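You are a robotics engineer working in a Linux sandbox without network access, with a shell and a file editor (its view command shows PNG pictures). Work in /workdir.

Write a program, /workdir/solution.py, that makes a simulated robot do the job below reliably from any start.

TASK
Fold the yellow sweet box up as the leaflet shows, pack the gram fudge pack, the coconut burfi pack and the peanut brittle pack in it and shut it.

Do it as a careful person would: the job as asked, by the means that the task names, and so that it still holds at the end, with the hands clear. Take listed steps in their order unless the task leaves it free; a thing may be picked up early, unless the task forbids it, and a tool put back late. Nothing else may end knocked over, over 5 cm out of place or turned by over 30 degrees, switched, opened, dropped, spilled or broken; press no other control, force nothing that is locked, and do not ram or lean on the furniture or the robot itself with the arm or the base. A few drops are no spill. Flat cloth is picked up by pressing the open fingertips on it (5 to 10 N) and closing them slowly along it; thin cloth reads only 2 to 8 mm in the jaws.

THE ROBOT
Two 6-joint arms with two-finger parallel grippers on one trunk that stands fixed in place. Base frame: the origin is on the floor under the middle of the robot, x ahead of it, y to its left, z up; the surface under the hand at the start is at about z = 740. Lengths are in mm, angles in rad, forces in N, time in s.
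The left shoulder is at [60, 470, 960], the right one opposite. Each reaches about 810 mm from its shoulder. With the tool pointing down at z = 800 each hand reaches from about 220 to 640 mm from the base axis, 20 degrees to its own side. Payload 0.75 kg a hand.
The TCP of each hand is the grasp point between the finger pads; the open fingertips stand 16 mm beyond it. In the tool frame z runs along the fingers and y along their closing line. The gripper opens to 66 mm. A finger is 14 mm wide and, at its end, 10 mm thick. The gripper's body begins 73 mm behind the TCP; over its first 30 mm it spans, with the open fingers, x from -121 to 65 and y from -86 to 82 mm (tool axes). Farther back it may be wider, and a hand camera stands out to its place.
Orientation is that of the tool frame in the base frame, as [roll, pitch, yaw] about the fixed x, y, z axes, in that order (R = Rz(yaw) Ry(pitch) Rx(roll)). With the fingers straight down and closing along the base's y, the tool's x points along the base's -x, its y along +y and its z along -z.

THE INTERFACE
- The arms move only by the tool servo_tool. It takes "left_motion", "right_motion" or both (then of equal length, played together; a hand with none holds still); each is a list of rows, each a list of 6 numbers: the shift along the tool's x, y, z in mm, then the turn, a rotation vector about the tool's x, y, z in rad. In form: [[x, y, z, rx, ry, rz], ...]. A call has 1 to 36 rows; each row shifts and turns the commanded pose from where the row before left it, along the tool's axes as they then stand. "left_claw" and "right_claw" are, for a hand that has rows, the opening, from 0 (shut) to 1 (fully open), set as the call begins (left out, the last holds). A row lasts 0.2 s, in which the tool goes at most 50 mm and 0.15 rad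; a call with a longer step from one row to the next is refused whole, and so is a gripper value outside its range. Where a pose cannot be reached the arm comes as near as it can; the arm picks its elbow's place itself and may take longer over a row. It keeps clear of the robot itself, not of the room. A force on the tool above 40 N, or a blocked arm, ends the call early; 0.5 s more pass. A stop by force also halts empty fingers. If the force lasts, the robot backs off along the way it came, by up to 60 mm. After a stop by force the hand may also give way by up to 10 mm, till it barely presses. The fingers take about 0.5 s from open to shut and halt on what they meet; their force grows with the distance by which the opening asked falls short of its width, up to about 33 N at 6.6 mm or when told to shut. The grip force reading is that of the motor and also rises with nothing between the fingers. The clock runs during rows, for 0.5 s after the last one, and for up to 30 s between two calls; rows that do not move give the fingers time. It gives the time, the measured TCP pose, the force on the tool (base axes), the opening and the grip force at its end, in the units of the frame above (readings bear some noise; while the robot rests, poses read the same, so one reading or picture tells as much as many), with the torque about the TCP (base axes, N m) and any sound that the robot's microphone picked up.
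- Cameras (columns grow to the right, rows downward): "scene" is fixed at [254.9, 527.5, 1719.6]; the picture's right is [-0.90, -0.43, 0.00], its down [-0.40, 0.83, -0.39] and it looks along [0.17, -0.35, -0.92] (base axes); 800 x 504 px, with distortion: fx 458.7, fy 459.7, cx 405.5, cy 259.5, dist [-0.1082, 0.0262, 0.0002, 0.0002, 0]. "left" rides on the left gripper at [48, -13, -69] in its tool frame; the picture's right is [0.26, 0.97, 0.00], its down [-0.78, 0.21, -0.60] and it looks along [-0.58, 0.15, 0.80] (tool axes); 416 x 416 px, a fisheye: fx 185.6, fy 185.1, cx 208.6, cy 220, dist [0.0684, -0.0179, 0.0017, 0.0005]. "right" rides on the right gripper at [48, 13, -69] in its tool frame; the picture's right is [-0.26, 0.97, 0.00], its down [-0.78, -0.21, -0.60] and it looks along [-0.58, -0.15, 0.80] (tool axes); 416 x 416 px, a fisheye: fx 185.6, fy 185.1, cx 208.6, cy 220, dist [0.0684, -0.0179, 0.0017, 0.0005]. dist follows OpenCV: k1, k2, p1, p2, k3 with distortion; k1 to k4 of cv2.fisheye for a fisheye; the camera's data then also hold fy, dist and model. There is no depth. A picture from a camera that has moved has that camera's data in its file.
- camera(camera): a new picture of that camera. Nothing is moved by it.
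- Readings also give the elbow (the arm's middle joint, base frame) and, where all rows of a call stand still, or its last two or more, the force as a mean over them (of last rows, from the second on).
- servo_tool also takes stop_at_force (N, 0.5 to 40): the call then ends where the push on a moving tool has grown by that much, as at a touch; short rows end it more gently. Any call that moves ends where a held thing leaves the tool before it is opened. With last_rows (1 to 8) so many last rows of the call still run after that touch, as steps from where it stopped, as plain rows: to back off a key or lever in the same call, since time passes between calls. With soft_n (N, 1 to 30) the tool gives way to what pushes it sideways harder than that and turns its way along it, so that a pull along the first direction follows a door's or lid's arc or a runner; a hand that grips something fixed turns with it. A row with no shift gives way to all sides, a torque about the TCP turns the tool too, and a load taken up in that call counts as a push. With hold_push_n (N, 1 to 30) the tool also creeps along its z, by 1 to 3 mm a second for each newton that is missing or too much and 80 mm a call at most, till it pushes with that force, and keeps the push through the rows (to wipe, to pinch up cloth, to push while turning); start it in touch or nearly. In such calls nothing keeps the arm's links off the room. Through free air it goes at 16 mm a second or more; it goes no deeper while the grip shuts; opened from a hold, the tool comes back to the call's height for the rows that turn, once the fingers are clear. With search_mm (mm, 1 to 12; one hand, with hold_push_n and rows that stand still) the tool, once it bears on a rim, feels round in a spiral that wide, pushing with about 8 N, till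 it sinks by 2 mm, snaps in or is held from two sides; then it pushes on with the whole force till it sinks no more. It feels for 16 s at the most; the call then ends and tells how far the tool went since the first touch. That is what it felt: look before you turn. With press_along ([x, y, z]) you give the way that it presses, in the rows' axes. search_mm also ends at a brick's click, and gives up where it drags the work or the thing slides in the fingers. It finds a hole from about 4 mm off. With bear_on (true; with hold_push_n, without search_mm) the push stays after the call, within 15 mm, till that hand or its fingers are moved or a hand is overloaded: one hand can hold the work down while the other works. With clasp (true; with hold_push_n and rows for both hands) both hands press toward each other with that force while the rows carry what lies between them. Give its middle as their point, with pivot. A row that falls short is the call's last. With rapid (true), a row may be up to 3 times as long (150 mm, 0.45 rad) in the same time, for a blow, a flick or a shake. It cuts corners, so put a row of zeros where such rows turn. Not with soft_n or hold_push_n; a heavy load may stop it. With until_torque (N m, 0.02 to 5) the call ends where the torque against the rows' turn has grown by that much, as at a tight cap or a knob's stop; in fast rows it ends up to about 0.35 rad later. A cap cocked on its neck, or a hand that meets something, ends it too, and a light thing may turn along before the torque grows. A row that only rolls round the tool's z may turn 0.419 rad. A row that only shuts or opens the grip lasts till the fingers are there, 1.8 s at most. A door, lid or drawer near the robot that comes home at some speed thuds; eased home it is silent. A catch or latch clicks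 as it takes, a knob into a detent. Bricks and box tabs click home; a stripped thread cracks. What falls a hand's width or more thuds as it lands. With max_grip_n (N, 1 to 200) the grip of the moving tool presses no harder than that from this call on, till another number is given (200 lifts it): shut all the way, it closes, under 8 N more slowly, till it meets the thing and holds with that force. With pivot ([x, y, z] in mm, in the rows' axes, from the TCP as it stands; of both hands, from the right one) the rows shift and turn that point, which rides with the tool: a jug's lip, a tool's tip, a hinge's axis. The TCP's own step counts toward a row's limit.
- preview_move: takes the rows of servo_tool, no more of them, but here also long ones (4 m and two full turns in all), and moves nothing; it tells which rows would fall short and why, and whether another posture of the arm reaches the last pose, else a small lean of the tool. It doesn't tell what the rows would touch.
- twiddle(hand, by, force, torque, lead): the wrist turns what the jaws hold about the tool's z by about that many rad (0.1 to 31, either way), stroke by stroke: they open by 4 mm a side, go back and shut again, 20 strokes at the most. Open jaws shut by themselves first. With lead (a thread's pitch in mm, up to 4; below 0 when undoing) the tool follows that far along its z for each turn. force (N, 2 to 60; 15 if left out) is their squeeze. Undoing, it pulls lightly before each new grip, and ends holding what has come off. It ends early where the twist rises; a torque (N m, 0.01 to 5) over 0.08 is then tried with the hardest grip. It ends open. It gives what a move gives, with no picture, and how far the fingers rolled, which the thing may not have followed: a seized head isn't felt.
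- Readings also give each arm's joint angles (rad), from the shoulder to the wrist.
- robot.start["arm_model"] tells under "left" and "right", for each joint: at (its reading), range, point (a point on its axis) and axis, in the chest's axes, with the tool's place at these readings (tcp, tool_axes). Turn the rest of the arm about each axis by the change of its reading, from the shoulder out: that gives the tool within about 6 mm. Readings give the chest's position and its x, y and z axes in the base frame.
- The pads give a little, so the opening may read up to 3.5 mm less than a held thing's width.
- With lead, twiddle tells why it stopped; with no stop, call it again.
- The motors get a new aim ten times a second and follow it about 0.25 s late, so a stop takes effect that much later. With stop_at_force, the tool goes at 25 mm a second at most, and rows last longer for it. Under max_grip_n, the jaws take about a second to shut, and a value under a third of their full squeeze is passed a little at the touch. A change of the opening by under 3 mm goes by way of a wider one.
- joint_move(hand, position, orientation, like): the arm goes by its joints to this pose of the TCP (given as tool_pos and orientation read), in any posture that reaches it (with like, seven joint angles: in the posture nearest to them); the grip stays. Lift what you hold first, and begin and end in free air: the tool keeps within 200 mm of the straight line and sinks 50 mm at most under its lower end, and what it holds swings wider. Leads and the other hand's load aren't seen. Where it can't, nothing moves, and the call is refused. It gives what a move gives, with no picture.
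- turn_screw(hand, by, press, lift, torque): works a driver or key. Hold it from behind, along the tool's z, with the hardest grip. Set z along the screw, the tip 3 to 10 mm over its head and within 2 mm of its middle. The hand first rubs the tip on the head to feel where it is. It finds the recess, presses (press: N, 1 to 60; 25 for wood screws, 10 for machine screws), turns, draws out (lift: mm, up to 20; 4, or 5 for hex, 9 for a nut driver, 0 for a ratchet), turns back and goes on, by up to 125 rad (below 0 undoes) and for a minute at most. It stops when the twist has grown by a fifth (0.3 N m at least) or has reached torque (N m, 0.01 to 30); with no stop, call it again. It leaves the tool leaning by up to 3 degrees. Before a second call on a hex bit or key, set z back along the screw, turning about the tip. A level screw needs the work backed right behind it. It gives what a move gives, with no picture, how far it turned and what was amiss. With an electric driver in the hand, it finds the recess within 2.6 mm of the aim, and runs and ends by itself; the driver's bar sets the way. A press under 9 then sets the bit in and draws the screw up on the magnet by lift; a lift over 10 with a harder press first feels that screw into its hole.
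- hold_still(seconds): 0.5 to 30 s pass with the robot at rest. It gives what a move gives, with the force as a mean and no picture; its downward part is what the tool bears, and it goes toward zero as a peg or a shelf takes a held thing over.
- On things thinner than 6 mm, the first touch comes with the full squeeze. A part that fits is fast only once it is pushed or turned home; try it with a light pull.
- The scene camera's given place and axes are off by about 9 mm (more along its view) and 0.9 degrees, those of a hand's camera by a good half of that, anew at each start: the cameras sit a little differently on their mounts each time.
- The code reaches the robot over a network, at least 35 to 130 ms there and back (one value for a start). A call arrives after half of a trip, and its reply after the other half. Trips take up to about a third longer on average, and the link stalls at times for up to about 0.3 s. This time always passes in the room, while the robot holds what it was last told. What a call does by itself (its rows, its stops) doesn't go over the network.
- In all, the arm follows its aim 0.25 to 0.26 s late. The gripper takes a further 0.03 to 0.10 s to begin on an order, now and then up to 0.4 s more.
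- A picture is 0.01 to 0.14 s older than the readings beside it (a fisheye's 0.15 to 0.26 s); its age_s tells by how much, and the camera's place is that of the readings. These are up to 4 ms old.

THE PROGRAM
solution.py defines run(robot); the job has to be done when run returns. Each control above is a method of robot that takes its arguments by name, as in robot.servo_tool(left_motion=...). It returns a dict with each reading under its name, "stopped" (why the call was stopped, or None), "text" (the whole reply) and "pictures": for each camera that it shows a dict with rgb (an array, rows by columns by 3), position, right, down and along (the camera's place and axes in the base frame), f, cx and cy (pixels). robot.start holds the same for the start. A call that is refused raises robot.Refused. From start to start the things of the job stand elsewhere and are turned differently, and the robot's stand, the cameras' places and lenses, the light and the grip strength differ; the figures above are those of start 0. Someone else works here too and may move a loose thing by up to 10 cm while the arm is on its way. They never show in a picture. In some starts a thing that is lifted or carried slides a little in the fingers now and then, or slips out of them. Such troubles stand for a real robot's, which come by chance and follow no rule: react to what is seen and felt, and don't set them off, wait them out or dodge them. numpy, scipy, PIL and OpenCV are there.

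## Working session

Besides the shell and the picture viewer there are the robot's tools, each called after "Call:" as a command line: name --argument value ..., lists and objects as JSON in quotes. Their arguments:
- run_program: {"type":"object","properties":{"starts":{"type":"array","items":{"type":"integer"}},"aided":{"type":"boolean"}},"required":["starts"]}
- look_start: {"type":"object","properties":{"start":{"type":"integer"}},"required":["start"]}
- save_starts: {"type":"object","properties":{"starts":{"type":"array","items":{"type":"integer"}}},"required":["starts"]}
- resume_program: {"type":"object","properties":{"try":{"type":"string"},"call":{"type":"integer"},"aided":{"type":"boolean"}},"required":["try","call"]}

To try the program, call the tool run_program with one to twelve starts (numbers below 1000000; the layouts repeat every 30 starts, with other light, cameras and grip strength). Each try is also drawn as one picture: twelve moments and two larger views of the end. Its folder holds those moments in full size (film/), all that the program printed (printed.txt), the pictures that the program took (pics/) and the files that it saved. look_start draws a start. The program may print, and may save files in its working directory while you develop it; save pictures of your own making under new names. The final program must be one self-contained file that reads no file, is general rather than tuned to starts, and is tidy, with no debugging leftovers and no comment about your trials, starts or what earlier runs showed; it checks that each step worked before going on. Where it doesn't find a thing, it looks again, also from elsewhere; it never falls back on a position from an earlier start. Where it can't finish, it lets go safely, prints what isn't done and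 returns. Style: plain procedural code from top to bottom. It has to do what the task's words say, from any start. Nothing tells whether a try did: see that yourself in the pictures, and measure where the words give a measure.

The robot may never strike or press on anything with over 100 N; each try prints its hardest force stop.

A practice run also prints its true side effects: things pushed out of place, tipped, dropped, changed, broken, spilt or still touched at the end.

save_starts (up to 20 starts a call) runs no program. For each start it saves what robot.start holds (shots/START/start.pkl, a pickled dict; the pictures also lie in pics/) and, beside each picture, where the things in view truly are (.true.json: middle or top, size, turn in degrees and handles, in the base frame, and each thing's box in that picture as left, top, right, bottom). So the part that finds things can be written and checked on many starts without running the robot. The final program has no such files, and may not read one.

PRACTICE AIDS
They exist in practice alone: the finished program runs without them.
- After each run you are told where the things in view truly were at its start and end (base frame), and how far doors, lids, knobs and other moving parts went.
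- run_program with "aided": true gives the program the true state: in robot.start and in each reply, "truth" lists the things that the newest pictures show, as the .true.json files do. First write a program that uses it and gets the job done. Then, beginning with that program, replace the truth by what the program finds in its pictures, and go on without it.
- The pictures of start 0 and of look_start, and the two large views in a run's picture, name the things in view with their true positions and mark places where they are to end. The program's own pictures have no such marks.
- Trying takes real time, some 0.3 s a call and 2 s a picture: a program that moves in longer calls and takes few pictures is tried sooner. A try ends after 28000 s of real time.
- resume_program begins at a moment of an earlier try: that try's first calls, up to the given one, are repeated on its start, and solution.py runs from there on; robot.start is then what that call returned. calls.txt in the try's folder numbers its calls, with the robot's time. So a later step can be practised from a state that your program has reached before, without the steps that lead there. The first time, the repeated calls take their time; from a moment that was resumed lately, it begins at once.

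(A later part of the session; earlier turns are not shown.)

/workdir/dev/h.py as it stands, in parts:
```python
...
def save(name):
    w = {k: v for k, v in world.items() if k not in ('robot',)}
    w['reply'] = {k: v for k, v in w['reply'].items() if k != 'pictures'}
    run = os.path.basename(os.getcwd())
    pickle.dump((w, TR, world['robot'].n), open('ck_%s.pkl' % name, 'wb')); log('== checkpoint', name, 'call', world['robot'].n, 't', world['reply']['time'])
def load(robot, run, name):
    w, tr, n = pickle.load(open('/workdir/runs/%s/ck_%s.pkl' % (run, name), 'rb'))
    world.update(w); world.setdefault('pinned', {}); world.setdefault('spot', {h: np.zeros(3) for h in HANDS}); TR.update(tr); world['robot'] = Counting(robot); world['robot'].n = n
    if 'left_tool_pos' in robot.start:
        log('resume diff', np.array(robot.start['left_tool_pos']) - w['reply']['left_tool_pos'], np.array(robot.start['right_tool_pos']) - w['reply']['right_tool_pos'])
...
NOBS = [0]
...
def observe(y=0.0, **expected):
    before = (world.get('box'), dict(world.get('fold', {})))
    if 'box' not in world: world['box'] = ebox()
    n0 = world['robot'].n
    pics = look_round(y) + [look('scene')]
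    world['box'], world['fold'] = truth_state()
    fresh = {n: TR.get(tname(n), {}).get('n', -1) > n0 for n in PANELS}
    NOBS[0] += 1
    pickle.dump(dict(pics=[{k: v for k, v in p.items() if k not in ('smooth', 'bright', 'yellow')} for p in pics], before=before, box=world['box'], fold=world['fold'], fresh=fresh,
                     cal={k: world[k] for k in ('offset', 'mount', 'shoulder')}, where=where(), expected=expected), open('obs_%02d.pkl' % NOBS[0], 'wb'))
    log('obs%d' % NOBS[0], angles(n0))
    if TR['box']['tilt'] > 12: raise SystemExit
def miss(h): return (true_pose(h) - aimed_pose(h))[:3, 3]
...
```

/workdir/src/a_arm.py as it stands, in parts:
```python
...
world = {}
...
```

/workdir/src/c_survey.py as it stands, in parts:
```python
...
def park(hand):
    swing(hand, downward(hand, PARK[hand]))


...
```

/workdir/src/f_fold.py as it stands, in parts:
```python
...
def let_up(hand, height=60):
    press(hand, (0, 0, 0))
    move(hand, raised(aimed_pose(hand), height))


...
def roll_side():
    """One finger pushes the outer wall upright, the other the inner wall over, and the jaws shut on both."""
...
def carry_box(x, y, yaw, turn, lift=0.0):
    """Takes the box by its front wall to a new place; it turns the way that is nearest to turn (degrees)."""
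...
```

```bash
cd /workdir; ./lastlog 220; ./tr 508 545 0 200
```

```text
## /workdir/runs/055_start0
resume diff [-0.5  0.3 -0.3] [-0.1  0.1  0. ]
obs1 bw=87 fw=90 lbe=90? lfe=90? liw=98 llw=-9 low=90 lwt=82 rbe=-37 rfe=-18 | box [460, 316, 741] yaw -91 tilt 0
1.8 [-0.4 -2.1 -1.7] bw=87 fw=90 lbe=90? lfe=90? liw=98 llw=-9 low=90? lwt=82 rbe=-37 rfe=-18 | box [460, 316, 741] yaw -91 tilt 0
1.8 [ 1.2 -0.8 -0.6] bw=87 fw=90 lbe=90? lfe=90? liw=98 llw=-9 low=90? lwt=82 rbe=-37 rfe=-18 | box [371, 237, 742] yaw 65 tilt 0
obs2 bw=87 fw=90 lbe=90 lfe=90? liw=98 llw=-9 low=90 lwt=82 rbe=-37 rfe=-18 | box [370, 238, 741] yaw 65 tilt 0
obs3 bw=87 fw=90 lbe=90 lfe=90? liw=85 llw=-9 low=90 lwt=96 rbe=-37 rfe=-18 | box [370, 236, 748] yaw 65 tilt 4
[-3.7 -4.3  1.9] [ 3.7  6.5 25.3]
== checkpoint turned call 443 t 702.0
[ 2.3 -2.1  3.7] bw=86.6 fw=89.7 rbe=148.8 rfe=-19.8 tab X -249.0 Z -1.39 | box [369, 232, 745] yaw 65 tilt 3
obs4 bw=86.6 fw=89.7 rbe=88.6 rfe=-15.4 tab X -249.0 Z -2.19 | box [369, 232, 744] yaw 65 tilt 2
[ 0.  -2.6  1.6] bw=86.6 fw=86.5 rbe=88.6 rfe=165.0 tab X -249.0 Z -2.19 | box [370, 230, 744] yaw 64 tilt 1
obs5 bw=86.6 fw=86.5 rbe=88.5 rfe=98.6 tab X -249.0 Z -2.19 | box [370, 230, 743] yaw 64 tilt 1
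== checkpoint ears2 call 472 t 789.6
[ -5.2 -22.8   0.2] bw=86.6 fw=86.5 rbe=88.5 rfe=98.6 riw=53.1 row=8.6 rwt=13.1 tab X -193.4 Z 83.26 | box [370, 226, 741] yaw 63 tilt 0
obs6 bw=86.6 fw=86.5 rbe=88.5 rfe=98.6 riw=26.8? tab X -240.9 Z 32.63 | box [370, 226, 741] yaw 63 tilt 0
[-0.7 -0.9  0.5] bw=86.6? fw=86.5 rbe=88.7 rfe=98.5 riw=60.8 row=82.8 rwt=10.2 tab X -39.7 Z 109.41 | box [369, 225, 742] yaw 64 tilt 0
obs7 bw=86.6 fw=86.5 rbe=88.6 rfe=98.5 riw=33.5 row=44.9? tab X -165.4 Z 127.05 | box [369, 225, 743] yaw 64 tilt 1
[3.1 1.6 3.7] bw=86.6? fw=86.5 rbe=90.0 rfe=98.5 riw=33.5 row=90.3 tab X -54.0 Z 137.67 | box [369, 224, 743] yaw 64 tilt 1
25 [-2.2 -8.9  2.5] [11.7  0.2  0.3] bw=86.6? fw=86.4 rbe=118.0 rfe=118.5 riw=59.5 row=91.7 rwt=20.4 tab X -19.8 Z 87.76 | box [368, 223, 742] yaw 64 tilt 0
45 [-2.7 -8.7  1.4] [5.6 1.7 8. ] bw=86.6? fw=86.4 rbe=112.6 rfe=113.1 riw=55.8 row=91.4 rwt=33.2 tab X -18.2 Z 75.89 | box [368, 223, 741] yaw 64 tilt 0
70 [-3.1 -9.6  0.3] [ 0.8  2.8 12.6] bw=86.6? fw=86.4 rbe=111.3 rfe=111.8 riw=38.6 row=91.3 rwt=68.7 tab X -20.1 Z 50.11 | box [368, 223, 741] yaw 64 tilt 0
[-3.2 -9.8 -0.2] bw=86.6? fw=86.4 rbe=111.3 rfe=112.0 riw=31.5 row=91.4 rwt=73.4 tab X -18.9 Z 52.46 | box [368, 223, 741] yaw 64 tilt 0
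obs8 bw=86.4 fw=86.4 rbe=88.6 rfe=98.6 riw=34.1 row=81.3? rwt=40.9 tab X -37.4 Z 105.35 | box [368, 223, 742] yaw 64 tilt 1
== checkpoint top2 call 528 t 885.1
46 [ 8.5  9.1 15.7] bw=86.4 fw=86.4 rbe=102.2 rfe=102.2 riw=3.9 row=65.6 rwt=101.3 tab X -48.5 Z 78.27 | box [368, 220, 741] yaw 63 tilt 0
190 37.4 [  0.3 -11.1  26.6] 35.1 bw=86.4 fw=86.4 rbe=87.6 rfe=97.3 riw=20.8 row=73.8 rwt=85.3 tab X -38.1 Z 70.97 | box [368, 220, 741] yaw 63 tilt 0
202 36.3 [ -0.2 -12.2  28.4] 36.5 bw=86.4? fw=86.4 rbe=87.6 rfe=95.6 riw=19.7 row=73.5 rwt=86.2 tab X -38.5 Z 71.45 | box [369, 220, 741] yaw 63 tilt 0
214 34.2 [  0.9 -11.5  29.2] 31.1 bw=86.4? fw=86.4 rbe=87.6 rfe=94.8 riw=19.7 row=73.4 rwt=86.2 tab X -38.6 Z 71.55 | box [369, 220, 741] yaw 63 tilt 0
  STOP 539 stopped in row 2 (left hand): the force on the tool passed its limit at 45 N (the readings roll_side:981>move:284
508 l crease_wall_top 4 tip [169.1 -13.3 59.5] miss [-3.6 -1.2 -0.2] F [1.3 0.2 2.7] g 0.3 bw=86.6? fw=86.5 rbe=88.6 rfe=98.5 riw=33.5 row=44.9 tab X -165.4 Z 127.05 | box [369, 225, 743] yaw 64 tilt 
509 l crease_wall_top>settle 1 tip [171.1 -12.7 59.9] miss [-1.6 -0.7 0.1] F [-5.9 8.8 3.] g 0.3 bw=86.6 fw=86.5 rbe=88.6 rfe=98.5 riw=33.5 row=44.9 tab X -165.4 Z 127.05 | box [369, 225, 743] yaw 64 
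510 l crease_wall_top>settle 1 tip [172.7 -11.3 59.3] miss [-0.1 0.6 -0.4] F [4.1 -7.4 -4.5] g 0.3 bw=86.6 fw=86.5 rbe=88.6 rfe=98.5 riw=33.5 row=44.9 tab X -165.4 Z 127.05 | box [369, 225, 743] yaw 6
511 l crease_wall_top 24 tip [100.6 -13.7 87.] miss [2.7 -2.1 3.7] F [2.4 -10.1 -2.8] g 0.3 bw=86.6? fw=86.5 rbe=90.0 rfe=98.5 riw=33.5 row=90.3 tab X -54.0 Z 137.67 | box [369, 224, 743] yaw 64 tilt 
512 l crease_wall_top>press 3 tip [93.6 -12.6 83.6] miss [-4.6 -0.2 0.2] F [6.8 2.4 4.4] g 0.3 bw=86.6? fw=86.5 rbe=116.8 rfe=116.9 riw=52.4 row=91.6 rwt=17.9 tab X -23.0 Z 99.99 | box [368, 224, 743]
513 l crease_wall_top 3 tip [86.4 -13.9 82.5] miss [-8.9 -1.9 2.5] F [5.2 -10.5 0.3] g 0.3 bw=86.6? fw=86.4 rbe=118.0 rfe=118.5 riw=59.5 row=91.7 rwt=20.4 tab X -19.8 Z 87.76 | box [368, 223, 742] yaw
514 l crease_wall_top>press 3 tip [86.1 -13.3 81.] miss [-9.3 -1.3 1.] F [3.2 -1. 11.] g 0.3 bw=86.6? fw=86.4 rbe=114.0 rfe=114.5 riw=60.3 row=91.5 rwt=22.2 tab X -19.5 Z 84.64 | box [368, 223, 741] y
515 l crease_wall_top 3 tip [84.6 -13.3 79.5] miss [-9. -1.3 1.4] F [4. -4.3 8.] g 0.3 bw=86.6? fw=86.4 rbe=112.6 rfe=113.1 riw=55.8 row=91.4 rwt=33.2 tab X -18.2 Z 75.89 | box [368, 223, 741] yaw 64 
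516 l crease_wall_top>press 2 tip [83.5 -13.3 77.9] miss [-10.1 -1.3 -0.2] F [3. -4.3 14.2] g 0.3 bw=86.6? fw=86.4 rbe=111.8 rfe=112.3 riw=50.4 row=91.4 rwt=47.4 tab X -18.1 Z 63.67 | box [368, 223, 7
517 l crease_wall_top 1 tip [82.3 -13.3 76.2] miss [-10. -1.3 0.3] F [2.9 0.5 12.6] g 0.3 bw=86.6? fw=86.4 rbe=111.3 rfe=111.8 riw=38.6 row=91.3 rwt=68.7 tab X -20.1 Z 50.11 | box [368, 223, 741] yaw 
519 l crease_wall_top>press 4 tip [95.6 -13.9 77.9] miss [2.9 -1.9 1.9] F [-0.9 1.4 -5.3] g 0.3 bw=86.6? fw=86.4 rbe=88.6 rfe=98.6 riw=37.7 row=81.3 rwt=60.4 tab X -29.7 Z 75.18 | box [368, 223, 741] 
520 l crease_wall_top 3 tip [97.1 -12.8 147.3] miss [4.5 -0.8 1.3] F [-0.2 0.1 -5.6] g 0.3 bw=86.4 fw=86.4 rbe=88.6? rfe=98.6 riw=34.1 row=81.3? rwt=40.9 tab X -37.4 Z 105.35 | box [368, 223, 741] yaw
521 l observe>look_round>swing 14 tip [111.7 -60.4 168.9] miss [-0.5 -0.4 -1.1] F [-1.8 10.5 -1.8] g 66.1 bw=86.4 fw=86.4 rbe=88.6? rfe=98.6 riw=34.1 row=81.3? rwt=40.9 tab X -37.4 Z 105.35 | box [368
524 l observe>look_round>swing 4 tip [14.2 -106.4 169.9] miss [-3. -1.3 -0.1] F [1.8 12.9 -2.2] g 66.1 bw=86.4 fw=86.4 rbe=88.6 rfe=98.6 riw=34.1 row=81.3? rwt=40.9? tab X -37.4 Z 105.35 | box [368, 2
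527 l observe>look_round>stand_by>swing 4 tip [110.9 -62.9 172.5] miss [-1.4 -2.8 2.5] F [-0.2 -12. 0.1] g 66.1 bw=86.4 fw=86.4 rbe=88.6? rfe=98.6 riw=34.1 row=81.3? rwt=40.9 tab X -37.4 Z 105.35 | bo
529 l roll_side>swing 20 tip [139.2 -13.4 169.9] miss [-1. -1.4 0.5] F [0.3 -0.9 2.6] g 66.1 bw=86.4 fw=86.4 rbe=88.6? rfe=98.6? riw=34.1 row=51.4 rwt=40.9 tab X -98.3 Z 120.93 | box [368, 223, 743] y
530 l roll_side 2 tip [131.9 -13.9 124.] miss [-0.9 -1.9 1.5] F [2.8 -1.2 3.2] g 66.1 bw=86.4 fw=86.4 rbe=88.6 rfe=98.6 riw=34.1 row=51.4 rwt=40.9 tab X -98.3 Z 120.93 | box [368, 223, 743] yaw 64 til
531 l roll_side>settle 1 tip [131.5 -12.3 122.3] miss [-1.4 -0.3 -0.2] F [4.7 -10.8 -3.4] g 66.1 bw=86.4 fw=86.4 rbe=88.6 rfe=98.6 riw=34.1 row=51.4 rwt=40.9 tab X -98.3 Z 120.93 | box [368, 223, 743]
532 l roll_side>settle 1 tip [132.9 -12.1 121.1] miss [-0.1 -0. -1.4] F [4. -10. -3.] g 66.1 bw=86.4 fw=86.4 rbe=88.5 rfe=98.6 riw=34.1 row=51.4 rwt=40.9 tab X -98.3 Z 120.93 | box [368, 223, 743] yaw
533 l roll_side>settle 1 tip [133.7 -10.8 121.2] miss [-0.1 0.7 -1.3] F [-4.4 8.2 2.3] g 66.1 bw=86.4 fw=86.4 rbe=88.5 rfe=98.6 riw=34.1 row=51.4 rwt=40.9 tab X -98.3 Z 120.93 | box [368, 222, 743] ya
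534 l roll_side 18 tip [89.1 -13.4 98.1] miss [12. -3.5 15.7] F [11.7 -0.8 14.4] g 65.1 bw=86.4 fw=86.4 rbe=102.2 rfe=102.2 riw=3.9 row=65.6 rwt=101.3 tab X -48.5 Z 78.27 | box [368, 220, 741] yaw 63 
535 l roll_side>press 2 tip [81.5 -13.8 100.5] miss [4.5 -4. 18.] F [8.7 0.9 13.8] g 65.1 bw=86.4 fw=86.4 rbe=108.7 rfe=108.7 riw=-2.8 row=72.2 rwt=104.1 tab X -40.1 Z 76.90 | box [368, 220, 741] yaw 
536 l roll_side 4 tip [75.9 -14.8 88.5] miss [-9.8 -5.3 26.6] F [-0. 7.4 25.8] g 35.1 bw=86.4 fw=86.4 rbe=87.6 rfe=97.3 riw=20.8 row=73.8 rwt=85.3 tab X -38.1 Z 70.97 | box [368, 220, 741] yaw 63 tilt
537 l roll_side 2 tip [73.4 -14.1 85.9] miss [-11. -5.3 28.4] F [-2.6 8.8 30.2] g 36.5 bw=86.4? fw=86.4 rbe=87.6 rfe=95.6 riw=19.7 row=73.5 rwt=86.2 tab X -38.5 Z 71.45 | box [369, 220, 741] yaw 63 ti
538 l roll_side 2 tip [74.5 -14.8 81.8] miss [-9.9 -5.9 29.2] F [-0. 8.9 32.6] g 31.1 bw=86.4? fw=86.4 rbe=87.6 rfe=94.8 riw=19.7 row=73.4 rwt=86.2 tab X -38.6 Z 71.55 | box [369, 220, 741] yaw 63 til
539 l roll_side 2 tip [71.6 -15.5 81.4] miss [-13.4 -6.5 33.8] F [-1.3 5.4 7.5] g 35.5 bw=86.4? fw=86.4 rbe=87.6 rfe=93.6 riw=19.7 row=73.3 rwt=86.1 tab X -38.7 Z 71.79 | box [369, 220, 741] yaw 63 ti
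```

```bash
cd /workdir; python3 - <<'E'
import re
s=open('dev/h.py').read()
s=s.replace("""    NOBS[0] += 1
""","""    NOBS[0] += 1
    true_fold = dict(world['fold'])
    for n, v in expected.items():
        if not fresh[n.replace('_', ' ')]: world['fold'][n.replace('_', ' ')] = v
""").replace("box=world['box'], fold=world['fold'], fresh","box=world['box'], fold=true_fold, fresh")
open('dev/h.py','w').write(s)
E
cat > dev/e23.py <<'E'
def run(robot):
    load(robot, '055_start0', 'top2')
    FOCUS[:] = 'bw fw rbe rfe riw rwt row'.split()
    observe(right_outer=52, right_top=41, right_inner=34)
    roll_side(); observe(right_outer=90, right_top=90, right_inner=90)
    save('side2')
    FOCUS[:] = []
    let_up('right', 40); park('right'); observe()
    carry_box(400, 240, -90, 180, 20); observe()
    save('home')
E
./b dev/e23.py; python3 dev/dry.py
```

```text
left roll_side:981:284 room 0.67 {'rail/right inner': 10, 'fish/right inner': 9, 'd405/right inner': 12}
left roll_side:981:284 room 0.64 {'rail/right inner': 9, 'fish/right inner': 3, 'd405/right inner': 11}
left roll_side:983:284 room 0.64 {'fish/right inner': 6}
left roll_side:984:284 room 0.64 {'rail/right inner': 11, 'fish/right inner': 5}
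left roll_side:987:284 room 0.64 {'rail/right inner': 10, 'fish/right inner': 4, 'd405/right inner': 12}
left roll_side:987:284 room 0.63 {'rail/right inner': 9, 'fish/right inner': 1, 'd405/right inner': 10}
left roll_side:987:284 room 0.61 {'rail/right inner': 8, 'fish/right inner': 2, 'd405/right inner': 9}
left roll_side:987:284 room 0.59 {'rail/right inner': 3, 'fish/right inner': 7, 'd405/right inner': 7}
left roll_side:989>set_grip:288:284 room 0.59 {'rail/right inner': 3, 'fish/right inner': 10, 'd405/right inner': 7}
left roll_side:990:284 room 0.65 {'fish/right inner': 10}
left carry_box:1010:284 room 0.53 {'rail/lid': 0, 'fish/lid': 7, 'motor/tuck': 1, 'd405/lid': 0, 'd405/tuck': 0, 'd405/right wing': 1, 'rail/left wing': 0, 'motor/lid': 10, 'd405/left wing': 0}
dry ok
```

Call:
resume_program --try "055_start0" --call 528 --aided true

```text
start 0: the program ran to its end; ended at 989 s after 72 calls; force stops 0; side effects: none; picture: runs/056_start0/film.png
truly, at the start (base frame, mm): yellow sweet box middle [347.0, 310.0, 741.0], turned -107.0 degrees; gram fudge pack middle [419.0, -28.0, 753.0], turned -109.0 degrees; yellow sweet box inside top [351.0, 309.0, 742.0], turned -107.0 degrees; coconut burfi pack middle [489.0, -54.0, 753.0], turned -114.0 degrees; peanut brittle pack middle [559.0, -81.0, 753.0], turned -110.0 degrees; yellow sweet box back wall middle [440.0, 282.0, 741.0], turned to -0.0 degrees (shut 90.0, open 0.0); yellow sweet box front wall middle [254.0, 338.0, 741.0], turned to 0.0 degrees (shut 90.0, open 0.0); yellow sweet box left outer wall middle [385.0, 438.0, 741.0], turned to -0.0 degrees (shut 90.0, open 0.0); yellow sweet box left back ear middle [474.0, 399.0, 741.0], turned to 0.0 degrees (shut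 90.0, open 0.0); yellow sweet box left front ear middle [290.0, 454.0, 741.0], turned to -0.0 degrees (shut 90.0, open 0.0); yellow sweet box left wall top middle [397.0, 476.0, 741.0], turned to 0.0 degrees (shut 90.0, open 0.0); yellow sweet box right outer wall middle [309.0, 182.0, 741.0], turned to 0.0 degrees (shut 90.0, open 0.0); yellow sweet box right back ear middle [404.0, 166.0, 741.0], turned to 0.0 degrees (shut 90.0, open 0.0); yellow sweet box right front ear middle [220.0, 221.0, 741.0], turned to -0.0 degrees (shut 90.0, open 0.0); yellow sweet box left inner wall middle [408.0, 512.0, 741.0], turned to 0.0 degrees (shut 90.0, open 0.0); yellow sweet box lid middle [532.0, 255.0, 741.0], turned to -0.0 degrees (shut 90.0, open 0.0)
truly, at the end (base frame, mm): yellow sweet box middle [401.0, 240.0, 741.0], turned -90.0 degrees; gram fudge pack middle [419.0, -28.0, 753.0], turned -109.0 degrees; yellow sweet box inside top [405.0, 240.0, 743.0], turned -90.0 degrees; coconut burfi pack middle [489.0, -54.0, 753.0], turned -114.0 degrees; peanut brittle pack middle [559.0, -81.0, 753.0], turned -110.0 degrees; yellow sweet box left wall top middle [401.0, 335.0, 813.0], turned to 95.6 degrees (shut 90.0, open 0.0); yellow sweet box left lid wing middle [477.0, 355.0, 873.0], turned to -9.1 degrees (shut 90.0, open 0.0); yellow sweet box left front ear middle [365.0, 335.0, 778.0], turned to 89.5 degrees (shut 90.0, open 0.0); yellow sweet box left outer wall middle [401.0, 338.0, 778.0], turned to 89.6 degrees (shut 90.0, open 0.0); yellow sweet box left inner wall middle [401.0, 332.0, 777.0], turned to 83.9 degrees (shut 90.0, open 0.0); yellow sweet box lid middle [472.0, 240.0, 873.0], turned to -1.4 degrees (shut 90.0, open 0.0); yellow sweet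 box tuck flap middle [480.0, 240.0, 966.0], turned to 0.0 degrees (shut 90.0, open 0.0); yellow sweet box front wall middle [338.0, 241.0, 777.0], turned to 86.3 degrees (shut 90.0, open 0.0); yellow sweet box back wall middle [465.0, 240.0, 778.0], turned to 86.5 degrees (shut 90.0, open 0.0); yellow sweet box right wall top middle [401.0, 146.0, 814.0], turned to 79.8 degrees (shut 90.0, open 0.0); yellow sweet box right front ear middle [365.0, 146.0, 778.0], turned to 89.5 degrees (shut 90.0, open 0.0)
truly, parts that move: yellow sweet box back wall turns from 90 (shut) to 0 (open) degrees: -0 at the start, -0 to 86.6 on the way, 86.5 at the end; yellow sweet box front wall turns from 90 (shut) to 0 (open) degrees: 0 at the start, 0 to 89.7 on the way, 86.3 at the end; yellow sweet box left outer wall turns from 90 (shut) to 0 (open) degrees: -0 at the start, -0 to 90.4 on the way, 89.6 at the end; yellow sweet box left back ear turns from 90 (shut) to 0 (open) degrees: 0 at the start, 0 to 89.5 on the way, 89.5 at the end; yellow sweet box left front ear turns from 90 (shut) to 0 (open) degrees: -0 at the start, -0 to 89.5 on the way, 89.5 at the end; yellow sweet box left wall top turns from 90 (shut) to 0 (open) degrees: 0 at the start, 0 to 95.7 on the way, 95.6 at the end; yellow sweet box right outer wall turns from 90 (shut) to 0 (open) degrees: 0 at the start, -0.6 to 90.9 on the way, 89.7 at the end; yellow sweet box right back ear turns from 90 (shut) to 0 (open) degrees: 0 at the start, -39.9 to 149.3 on the way, 89.5 at the end
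```

```bash
cd /workdir; ./lastlog 200
```

```text
## /workdir/runs/056_start0
resume diff [ 0.   0.6 -0.5] [ 0.3 -0.3  0.4]
obs1 bw=86.5 fw=86.6 rbe=88.8 rfe=88.9 riw=40.2 row=81.3? rwt=42.4 tab X -33.9 Z 96.08 | box [368, 222, 743] yaw 64 tilt 1
62 [-0.   2.7 -0.1] bw=86.5 fw=86.6 rbe=89.2 rfe=89.2 riw=40.1 row=86.5 rwt=42.4 tab X -25.4 Z 90.09 | box [368, 222, 744] yaw 64 tilt 1
190 37.4 [-2.  -3.5  3.6] 37.0 bw=86.5 fw=86.0 rbe=89.0 rfe=93.2 riw=52.6 row=82.7 rwt=61.5 tab X -31.0 Z 53.15 | box [366, 214, 745] yaw 65 tilt 2
202 36.3 [-1.3 -3.8  3.9] 36.9 bw=86.5 fw=86.0 rbe=88.9 rfe=92.9 riw=59.5 row=82.6 rwt=57.6 tab X -32.5 Z 49.91 | box [366, 213, 743] yaw 65 tilt 1
214 34.2 [-0.8 -5.2  6.7] 34.3 bw=86.5 fw=86.2 rbe=88.9 rfe=94.0 riw=67.0 row=83.9 rwt=52.7 tab X -33.0 Z 45.72 | box [366, 211, 741] yaw 65 tilt 0
226 30.8 [-2.1 -5.9  4.2] 31.0 bw=86.5 fw=86.5 rbe=89.1 rfe=89.1 riw=81.3 row=86.4 rwt=55.0 tab X -42.9 Z 25.15 | box [366, 211, 741] yaw 65 tilt 0
238 26.3 [-2.4 -4.6  1.8] 26.5 bw=86.5 fw=86.5 rbe=89.4 rfe=89.4 riw=87.1 row=88.4 rwt=67.7 tab X -60.5 Z 8.19 | box [366, 211, 741] yaw 65 tilt 0
250 20.4 [-2.2 -4.6  2.3] 20.9 bw=86.5 fw=86.5 rbe=89.5 rfe=89.5 riw=91.0 row=89.2 rwt=76.7 tab X -75.7 Z 1.27 | box [366, 211, 741] yaw 65 tilt 0
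[-4.6 -8.8  1.6] 7.7 bw=86.5 fw=86.5 rbe=89.6 rfe=89.6 riw=109.4 row=89.9 rwt=70.7 tab X -91.7 Z -0.12 | box [366, 212, 741] yaw 65 tilt 0
[-5.1 -8.5  1.9] [-6.7 -8.4 17.3] 8.0 bw=86.5 fw=86.5 rbe=89.6 rfe=89.6 riw=108.7 row=89.9 rwt=71.4 tab X -91.6 Z -0.19 | box [365, 212, 741] yaw 65 tilt 0
[-5.  -8.3  2.9] [  0.  -11.6  22.2] 8.0 bw=86.5 fw=86.5 rbe=89.5 rfe=89.5 riw=99.9 row=89.7 rwt=80.4 tab X -91.7 Z -1.05 | box [365, 212, 741] yaw 65 tilt 0
  TXT 556 heard: click, click
  KEY 556 [('heard', 'click, click')]
[-6.6 -8.   0.4] [-3.1 -9.6 22.8] 8.1 bw=86.5 fw=86.5 rbe=89.8 rfe=89.8 riw=96.9 row=90.2 rwt=83.4 tab X -91.6 Z -1.40 | box [365, 212, 741] yaw 65 tilt 0
[-6.7 -7.9  2.1] [-6.  -7.8 27.4] 8.2 bw=86.5 fw=86.4 rbe=90.0 rfe=90.0 riw=96.9 row=90.3 rwt=83.5 tab X -91.8 Z -1.42 | box [365, 212, 741] yaw 65 tilt 0
obs2 bw=86.5 fw=86.4 rbe=89.5? rfe=89.5 riw=99.5 row=89.7 rwt=79.8 tab X -90.4 Z -0.98 | box [365, 211, 742] yaw 65 tilt 0
== checkpoint side2 call 569 t 939.0
obs3 bw=86 fw=86 lbe=90? lfe=90 liw=84 llw=-9? low=90? lwt=96 rbe=90 rfe=90 riw=100 row=90 rwt=80 | box [365, 210, 741] yaw 64 tilt 0
1.9 [1.9 1.3 1. ] bw=86 fw=86 lbe=90? lfe=90 liw=84 llw=-9? low=90 lwt=96 rbe=90 rfe=90 riw=100 row=90 rwt=80 | box [366, 210, 741] yaw 64 tilt 0
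1.9 [ 1.1 -0.8  1.5] bw=86 fw=86 lbe=90? lfe=90 liw=84 llw=-9? low=90 lwt=96 rbe=90 rfe=90 riw=100 row=90 rwt=80 | box [402, 240, 742] yaw -90 tilt 0
obs4 bw=86 fw=86 lbe=90? lfe=90 liw=84 llw=-9 low=90 lwt=96 rbe=90? rfe=90 riw=100 row=90 rwt=80 | box [401, 240, 741] yaw -90 tilt 0
== checkpoint home call 600 t 988.8
```

View /workdir/runs/056_start0/film.png

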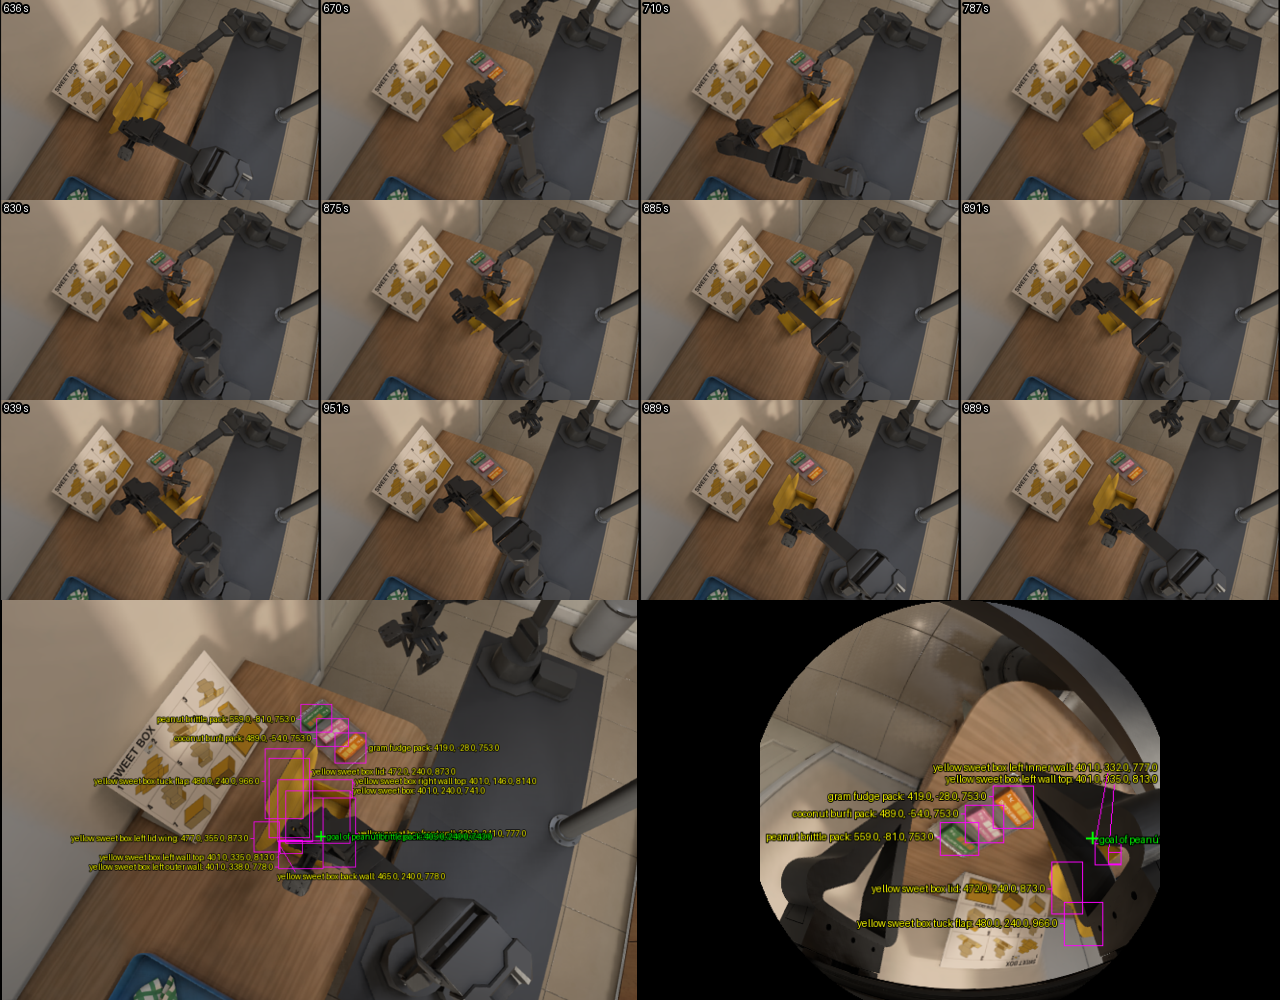

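```bash
cd /workdir; grep -l heard runs/*/* 2>/dev/null | head; ls runs/052_start0 runs/056_start0; head -5 runs/052_start0/calls.txt | cut -c1-300; cat runs/052_start0/log.txt | cut -c1-220 | tail -22; grep -n "TXT\|KEY" runs/05[2-5]*/log.txt | head
```

```text
runs/056_start0/log.txt
runs/052_start0:
calls.txt
ck_side.pkl
film
film.png
log.txt
obs_01.pkl
obs_02.pkl
pics
printed.txt
solution.py
trace.txt

runs/056_start0:
calls.txt
ck_home.pkl
ck_side2.pkl
film
film.png
log.txt
obs_01.pkl
obs_02.pkl
obs_03.pkl
obs_04.pkl
pics
printed.txt
solution.py
trace.txt
1 4.9 s servo_tool
2 5.0 s camera
3 14.8 s servo_tool
4 15.8 s hold_still
5 15.9 s camera
resume diff [0.1 0.6 0. ] [ 0.1 -0.1  0. ]
obs1 bw=83? fw=91 lbe=91 lfe=91 liw=37 llw=-9 low=51 lwt=35 rbe=-37 rfe=-19 | box [458, 315, 741] yaw -90 tilt 0
70 [3.9 4.5 0.5] liw=37.2 low=87.0 lwt=35.1 tab X -28.8 Z 102.52 | box [458, 315, 741] yaw -90 tilt 0
190 37.4 [ 1.8 -0.   0.6] 37.4 liw=51.4 low=90.5 lwt=52.2 tab X -20.3 Z 57.21 | box [458, 315, 741] yaw -90 tilt 0
202 36.3 [2.1 0.2 1.9] 39.5 liw=55.6 low=89.2 lwt=55.1 tab X -24.0 Z 49.94 | box [458, 314, 741] yaw -90 tilt 0
214 34.2 [ 3.  -0.3  3.5] 33.3 liw=63.0 low=90.3 lwt=61.3 tab X -30.9 Z 32.56 | box [458, 314, 741] yaw -90 tilt 0
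226 30.8 [ 2.6 -0.   4.7] 30.4 liw=65.4 low=90.3 lwt=69.3 tab X -39.1 Z 21.56 | box [458, 314, 741] yaw -90 tilt 0
238 26.3 [ 4.9 -0.9  4.8] 26.6 liw=69.7 low=90.3 lwt=76.4 tab X -50.2 Z 11.60 | box [458, 314, 741] yaw -90 tilt 0
250 20.4 [ 4.3 -0.4  0.5] 18.9 liw=77.7 low=90.3 lwt=85.8 tab X -70.3 Z 1.27 | box [458, 314, 741] yaw -90 tilt 0
[ 4.5 -0.3  0.8] 15.2 liw=90.9 low=90.0 lwt=79.2 tab X -78.6 Z 0.13 | box [458, 314, 742] yaw -90 tilt 0
[ 4.6 -2.1  0.8] 12.1 6.8 liw=102.5 low=89.7 lwt=72.5 tab X -85.0 Z 0.04 | box [459, 314, 741] yaw -90 tilt 0
8 38 [ 1.7 -0.1  0. ] [ 4.  -3.1  5.5] 8.4 liw=107.2 low=90.0 lwt=73.0 tab X -91.7 Z -0.35 | box [457, 314, 741] yaw -90 tilt 0
14 36 [-1.5 -0.5 -2.2] [ 3.7 -5.9 13. ] 8.5 liw=104.0 low=90.3 lwt=76.2 tab X -91.6 Z -0.69 | box [457, 315, 741] yaw -90 tilt 0
18 33 [-4.6 -0.4 -4.9] [ 3.  -4.9 14.7] 8.7 liw=101.8 low=90.3 lwt=78.4 tab X -91.6 Z -0.91 | box [456, 315, 741] yaw -90 tilt 0
20 29 [-5.  -0.4 -5.1] [ 5.3 -5.5 17.2] 8.8 liw=100.8 low=90.3 lwt=79.4 tab X -91.6 Z -1.01 | box [456, 315, 741] yaw -90 tilt 0
20 24 [-4.6 -0.2 -3.7] [ 4.1 -4.7 18.8] 9.3 liw=99.7 low=90.3 lwt=80.6 tab X -91.7 Z -1.13 | box [456, 315, 741] yaw -90 tilt 0
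20 18 [-4.  -0.2 -1.3] [ 2.5 -5.1 24. ] 9.4 liw=98.0 low=90.3 lwt=82.3 tab X -91.6 Z -1.30 | box [456, 315, 741] yaw -90 tilt 0
liw=98.4 low=90.3 lwt=81.9 tab X -91.6 Z -1.26 | box [459, 315, 742] yaw -91 tilt 0
liw=98.1 low=89.7 lwt=81.2 tab X -90.4 Z -1.12 | box [459, 315, 741] yaw -91 tilt 0
obs2 liw=98.2 low=89.7 lwt=81.2 tab X -90.5 Z -1.12 | box [459, 315, 741] yaw -91 tilt 0
== checkpoint side call 396 t 635.7
```

```bash
cd /workdir; grep -n "heard\|sound\|TXT\|KEY" runs/052_start0/solution.py runs/053_start0/solution.py runs/055_start0/solution.py | cut -c1-250; grep -n "log('  TXT'" -B3 runs/053_start0/solution.py | cut -c1-220; cat runs/053_start0/log.txt | cut -c1-200
```

```text
runs/052_start0/solution.py:198:    world.update(robot=robot, reply=start, sounds="", pinned={})
runs/052_start0/solution.py:261:        world["sounds"] += str(reply.get("sound", ""))
runs/052_start0/solution.py:1023:                if l and not re.match(r'(time|left_|right_|chest|left joints|right joints|stopped|truth|taken)', l): log('  TXT', s.n, l[:150])
runs/052_start0/solution.py:1025:            if odd: log('  KEY', s.n, [(k, str(rep[k])[:60]) for k in odd])
runs/053_start0/solution.py:198:    world.update(robot=robot, reply=start, sounds="", pinned={})
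runs/053_start0/solution.py:261:        world["sounds"] += str(reply.get("sound", ""))
runs/053_start0/solution.py:1023:                if l and not re.match(r'(time|left_|right_|chest|left joints|right joints|stopped|truth|taken)', l): log('  TXT', s.n, l[:150])
runs/053_start0/solution.py:1025:            if odd: log('  KEY', s.n, [(k, str(rep[k])[:60]) for k in odd])
runs/055_start0/solution.py:202:    world.update(robot=robot, reply=start, sounds="", pinned={})
runs/055_start0/solution.py:265:        world["sounds"] += str(reply.get("sound", ""))
runs/055_start0/solution.py:1061:                if l and not re.match(r'(time|left_|right_|chest|left joints|right joints|stopped|truth|taken)', l): log('  TXT', s.n, l[:150])
runs/055_start0/solution.py:1063:            if odd: log('  KEY', s.n, [(k, str(rep[k])[:60]) for k in odd])
1020-                log('  SHORT', s.n, [rep[key] for key in rep if 'out of reach' in key], where()); raise SystemExit
1021-            txt = rep.get('text', '')
1022-            for l in txt.split('\n'):
1023:                if l and not re.match(r'(time|left_|right_|chest|left joints|right joints|stopped|truth|taken)', l): log('  TXT', s.n, l[:150])
resume diff [-0.5  0.3 -0.3] [-0.1  0.1  0. ]
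obs1 bw=87? fw=90 lbe=90 lfe=90 liw=98 llw=-9 low=90 lwt=82 rbe=-37 rfe=-18 | box [460, 315, 741] yaw -91 tilt 0
4 [2.7 0.9 2. ] [ 7.8 -1.8 12.3] bw=86.6 fw=89.7 liw=96.8 low=89.7? lwt=82.6 tab X -90.5 Z -1.26 | box [460, 315, 741] yaw -91 tilt 0
8 [2.5 1.2 1.5] [ 7.6 -2.1 13.8] bw=86.6 fw=89.7 liw=94.7 low=89.7? lwt=85.5 tab X -91.5 Z -1.57 | box [459, 315, 741] yaw -91 tilt 0
12 [2.2 1.5 1.4] [ 9.8 -0.9 15. ] bw=86.6 fw=89.7 liw=93.0 low=89.7? lwt=86.4 tab X -90.4 Z -1.65 | box [459, 315, 741] yaw -91 tilt 0
18 [1.1 1.6 1. ] [12.3 -2.3 17.4] bw=86.6 fw=89.7 liw=89.0 low=89.7? lwt=91.3 tab X -91.6 Z -2.15 | box [459, 315, 742] yaw -90 tilt 0
24 [-1.1  1.8  0.2] [17.8 -2.  25. ] bw=86.6 fw=89.7 liw=84.7 low=89.7? lwt=95.6 tab X -91.6 Z -2.59 | box [457, 315, 742] yaw -90 tilt 0
bw=86.6 fw=89.7 liw=84.7 low=89.7? lwt=95.7 tab X -91.7 Z -2.60 | box [456, 315, 742] yaw -90 tilt 0
obs2 bw=86.6? fw=89.7 liw=84.8 low=89.7 lwt=94.6 tab X -90.4 Z -2.48 | box [457, 315, 741] yaw -90 tilt 0
== checkpoint pressed call 433 t 697.7
```

```bash
cd /workdir
cat tmp/lay.py | head -30; python3 - <<'E'
import json,glob,numpy as np
for s in range(30):
    T={}
    for f in glob.glob(f'/workdir/shots/{s}/pics/*.true.json')+glob.glob(f'/workdir/shots/{s}/*.true.json'):
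        d=json.load(open(f)); d=d if isinstance(d,list) else d.get('things',d)
        for t in d: T[t['name']]=t
    if s==0: print([k for k in T if 'box' not in k]); print(T['gram fudge pack'])
    out=[]
    for n in ('gram fudge pack','coconut burfi pack','peanut brittle pack'):
        if n not in T: out.append('   ?   '); continue
        c=np.array(T[n]['centre'][:2]); y=T[n]['yaw']
        r=c-(60,-470); l=c-(60,470)
        out.append('(%3d,%4d) y%4d R%3d d%3d L%3d'%(*c,y,np.hypot(*r),(y-np.degrees(np.arctan2(r[1],r[0]))+90)%180-90,np.hypot(*l)))
    print(s,' | '.join(out))
E
```

```text
import json,glob,numpy as np
for s in range(30):
    T={}
    for f in glob.glob(f'shots/{s}/pics/*.true.json'):
        for t in json.load(open(f))['things']: T[t['name']]=t
    b=T['yellow sweet box']; P=[T[k] for k in T if k.endswith('pack')]
    tr=[T[k] for k in T if 'tray' in k and T[k]['centre'][1]<300]
    if tr: c=np.array(tr[0]['centre'][:2]); yaw=tr[0]['yaw']; sz=tr[0]['size']
    else: c=np.mean([p['centre'][:2] for p in P],0); yaw=np.mean([p['yaw'] for p in P]); sz=[140,240]
    a=np.radians(yaw); R=np.array([[np.cos(a),-np.sin(a)],[np.sin(a),np.cos(a)]])
    C=c+np.array([[1,1],[1,-1],[-1,-1],[-1,1]])*np.array(sz[:2])/2@R.T
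    lf=[T[k] for k in T if 'leaflet' in k]
    print(s,b['centre'][:2],b['yaw'],'dR',round(np.hypot(b['centre'][0]-60,b['centre'][1]+470)),'tray',c.round(),round(yaw),len(P),bool(tr),'ymax',C[C[:,1].argmax()].round(),'x',C[:,0].min().round(),C[:,0].max().round(),'leaf',lf[0]['centre'][:2] if lf else None, lf[0]['size'] if lf and s<3 else '')
['gram fudge pack', 'coconut burfi pack', 'peanut brittle pack']
{'name': 'gram fudge pack', 'centre': [419.0, -28.0, 753.0], 'size': [95.0, 42.0, 18.0], 'yaw': -109.0, 'tilt': 0, 'foot_top_z': [744.0, 762.0], 'box': [22, 100, 71, 156]}
0 (419, -28) y-109 R569 d 20 L613 | (489, -54) y-114 R597 d 21 L677 | (559, -81) y-110 R632 d 32 L743
1 (346,  28) y-136 R574 d-16 L526 | (397, -27) y-141 R556 d-13 L600 | (447, -83) y-137 R547 d -2 L674
2 (434, -62) y 165 R553 d-62 L650 | (412,-134) y 160 R486 d-63 L699 | (389,-206) y 164 R421 d-54 L751
3 (415,-107) y -46 R507 d 88 L677 | (471, -57) y -51 R582 d 83 L668 | (527,  -7) y -47 R657 d 88 L667
4 (529, -73) y  24 R614 d-16 L717 | (501,  -3) y  19 R642 d-27 L646 | (473,  67) y  23 R677 d-29 L577
5 (520,  -9) y 126 R651 d 80 L664 | (458, -51) y 121 R577 d 74 L655 | (395, -92) y 125 R505 d 76 L654
6 (482, -92) y -95 R566 d 43 L702 | (557,-101) y-100 R619 d 43 L757 | (631,-110) y -96 R675 d 51 L813
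7 (511, -73) y 157 R600 d-64 L705 | (479,-141) y 152 R532 d-66 L740 | (447,-208) y 156 R467 d-58 L780
8 (483,-215) y  44 R493 d 12 L805 | (433,-160) y  39 R485 d  0 L732 | (382,-104) y  43 R487 d -5 L658
9 (468,-126) y  95 R533 d 54 L722 | (393,-130) y  90 R475 d 44 L686 | (318,-134) y  94 R423 d 41 L656
10 (501,  97) y 174 R718 d-58 L577 | (490,  23) y 169 R654 d-59 L620 | (479, -51) y 173 R592 d-52 L668
11 (560, -67) y  75 R642 d 36 L733 | (489, -45) y  70 R603 d 25 L670 | (417, -23) y  74 R572 d 22 L608
12 (470, -55) y  95 R583 d 49 L666 | (396, -59) y  90 R530 d 39 L626 | (321, -63) y  94 R483 d 36 L593
13 (476,  49) y-146 R665 d-17 L591 | (516, -14) y-151 R644 d-16 L664 | (556, -78) y-147 R632 d -5 L739
14 (587,-238) y  24 R575 d  0 L882 | (558,-168) y  19 R582 d-12 L809 | (530, -99) y  23 R598 d-15 L738
15 (476, -79) y 107 R570 d 63 L688 | (404, -99) y 102 R505 d 54 L664 | (331,-119) y 106 R443 d 53 L648
16 (582,-118) y 118 R629 d 84 L786 | (514,-151) y 113 R554 d 77 L769 | (447,-184) y 117 R481 d 80 L759
17 (484,-121) y  28 R549 d-11 L727 | (451, -54) y  23 R570 d-23 L653 | (419,  14) y  27 R602 d-26 L580
18 (507, -71) y-113 R599 d 25 L701 | (575,-103) y-118 R632 d 26 L770 | (643,-135) y-114 R672 d 36 L840
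19 (562, -88) y-159 R630 d-16 L750 | (586,-159) y-164 R611 d-14 L819 | (609,-231) y-160 R598 d -3 L890
20 (353, -69) y 178 R496 d-55 L613 | (348,-144) y 173 R434 d-55 L678 | (343,-219) y 177 R378 d-44 L744
21 (403, -14) y-102 R570 d 24 L593 | (476, -33) y-107 R603 d 26 L652 | (549, -52) y-103 R643 d 36 L715
22 (410,-129) y -52 R488 d 83 L693 | (470, -85) y -57 R562 d 79 L690 | (530, -40) y -53 R637 d 84 L693
23 (552, -61) y-152 R639 d-11 L723 | (586,-128) y-157 R627 d-10 L796 | (619,-195) y-153 R622 d  0 L868
24 (450,  11) y 173 R619 d-57 L602 | (437, -63) y 168 R554 d-59 L652 | (425,-137) y 172 R494 d-50 L708
25 (553,  -5) y  93 R677 d 49 L684 | (478,  -7) y  88 R623 d 40 L634 | (403,  -8) y  92 R575 d 38 L588
26 (457, -81) y -59 R555 d 76 L679 | (523, -45) y -64 R628 d 73 L692 | (589,  -9) y -60 R701 d 78 L713
27 (571, -96) y  74 R633 d 37 L762 | (499, -72) y  69 R592 d 26 L697 | (428, -49) y  73 R559 d 24 L636
28 (558, -57) y 117 R646 d 77 L725 | (489, -88) y 112 R574 d 70 L703 | (421,-119) y 116 R503 d 71 L690
29 (587,  -8) y 128 R700 d 86 L711 | (527, -52) y 123 R626 d 81 L700 | (466, -96) y 127 R552 d 84 L696
```

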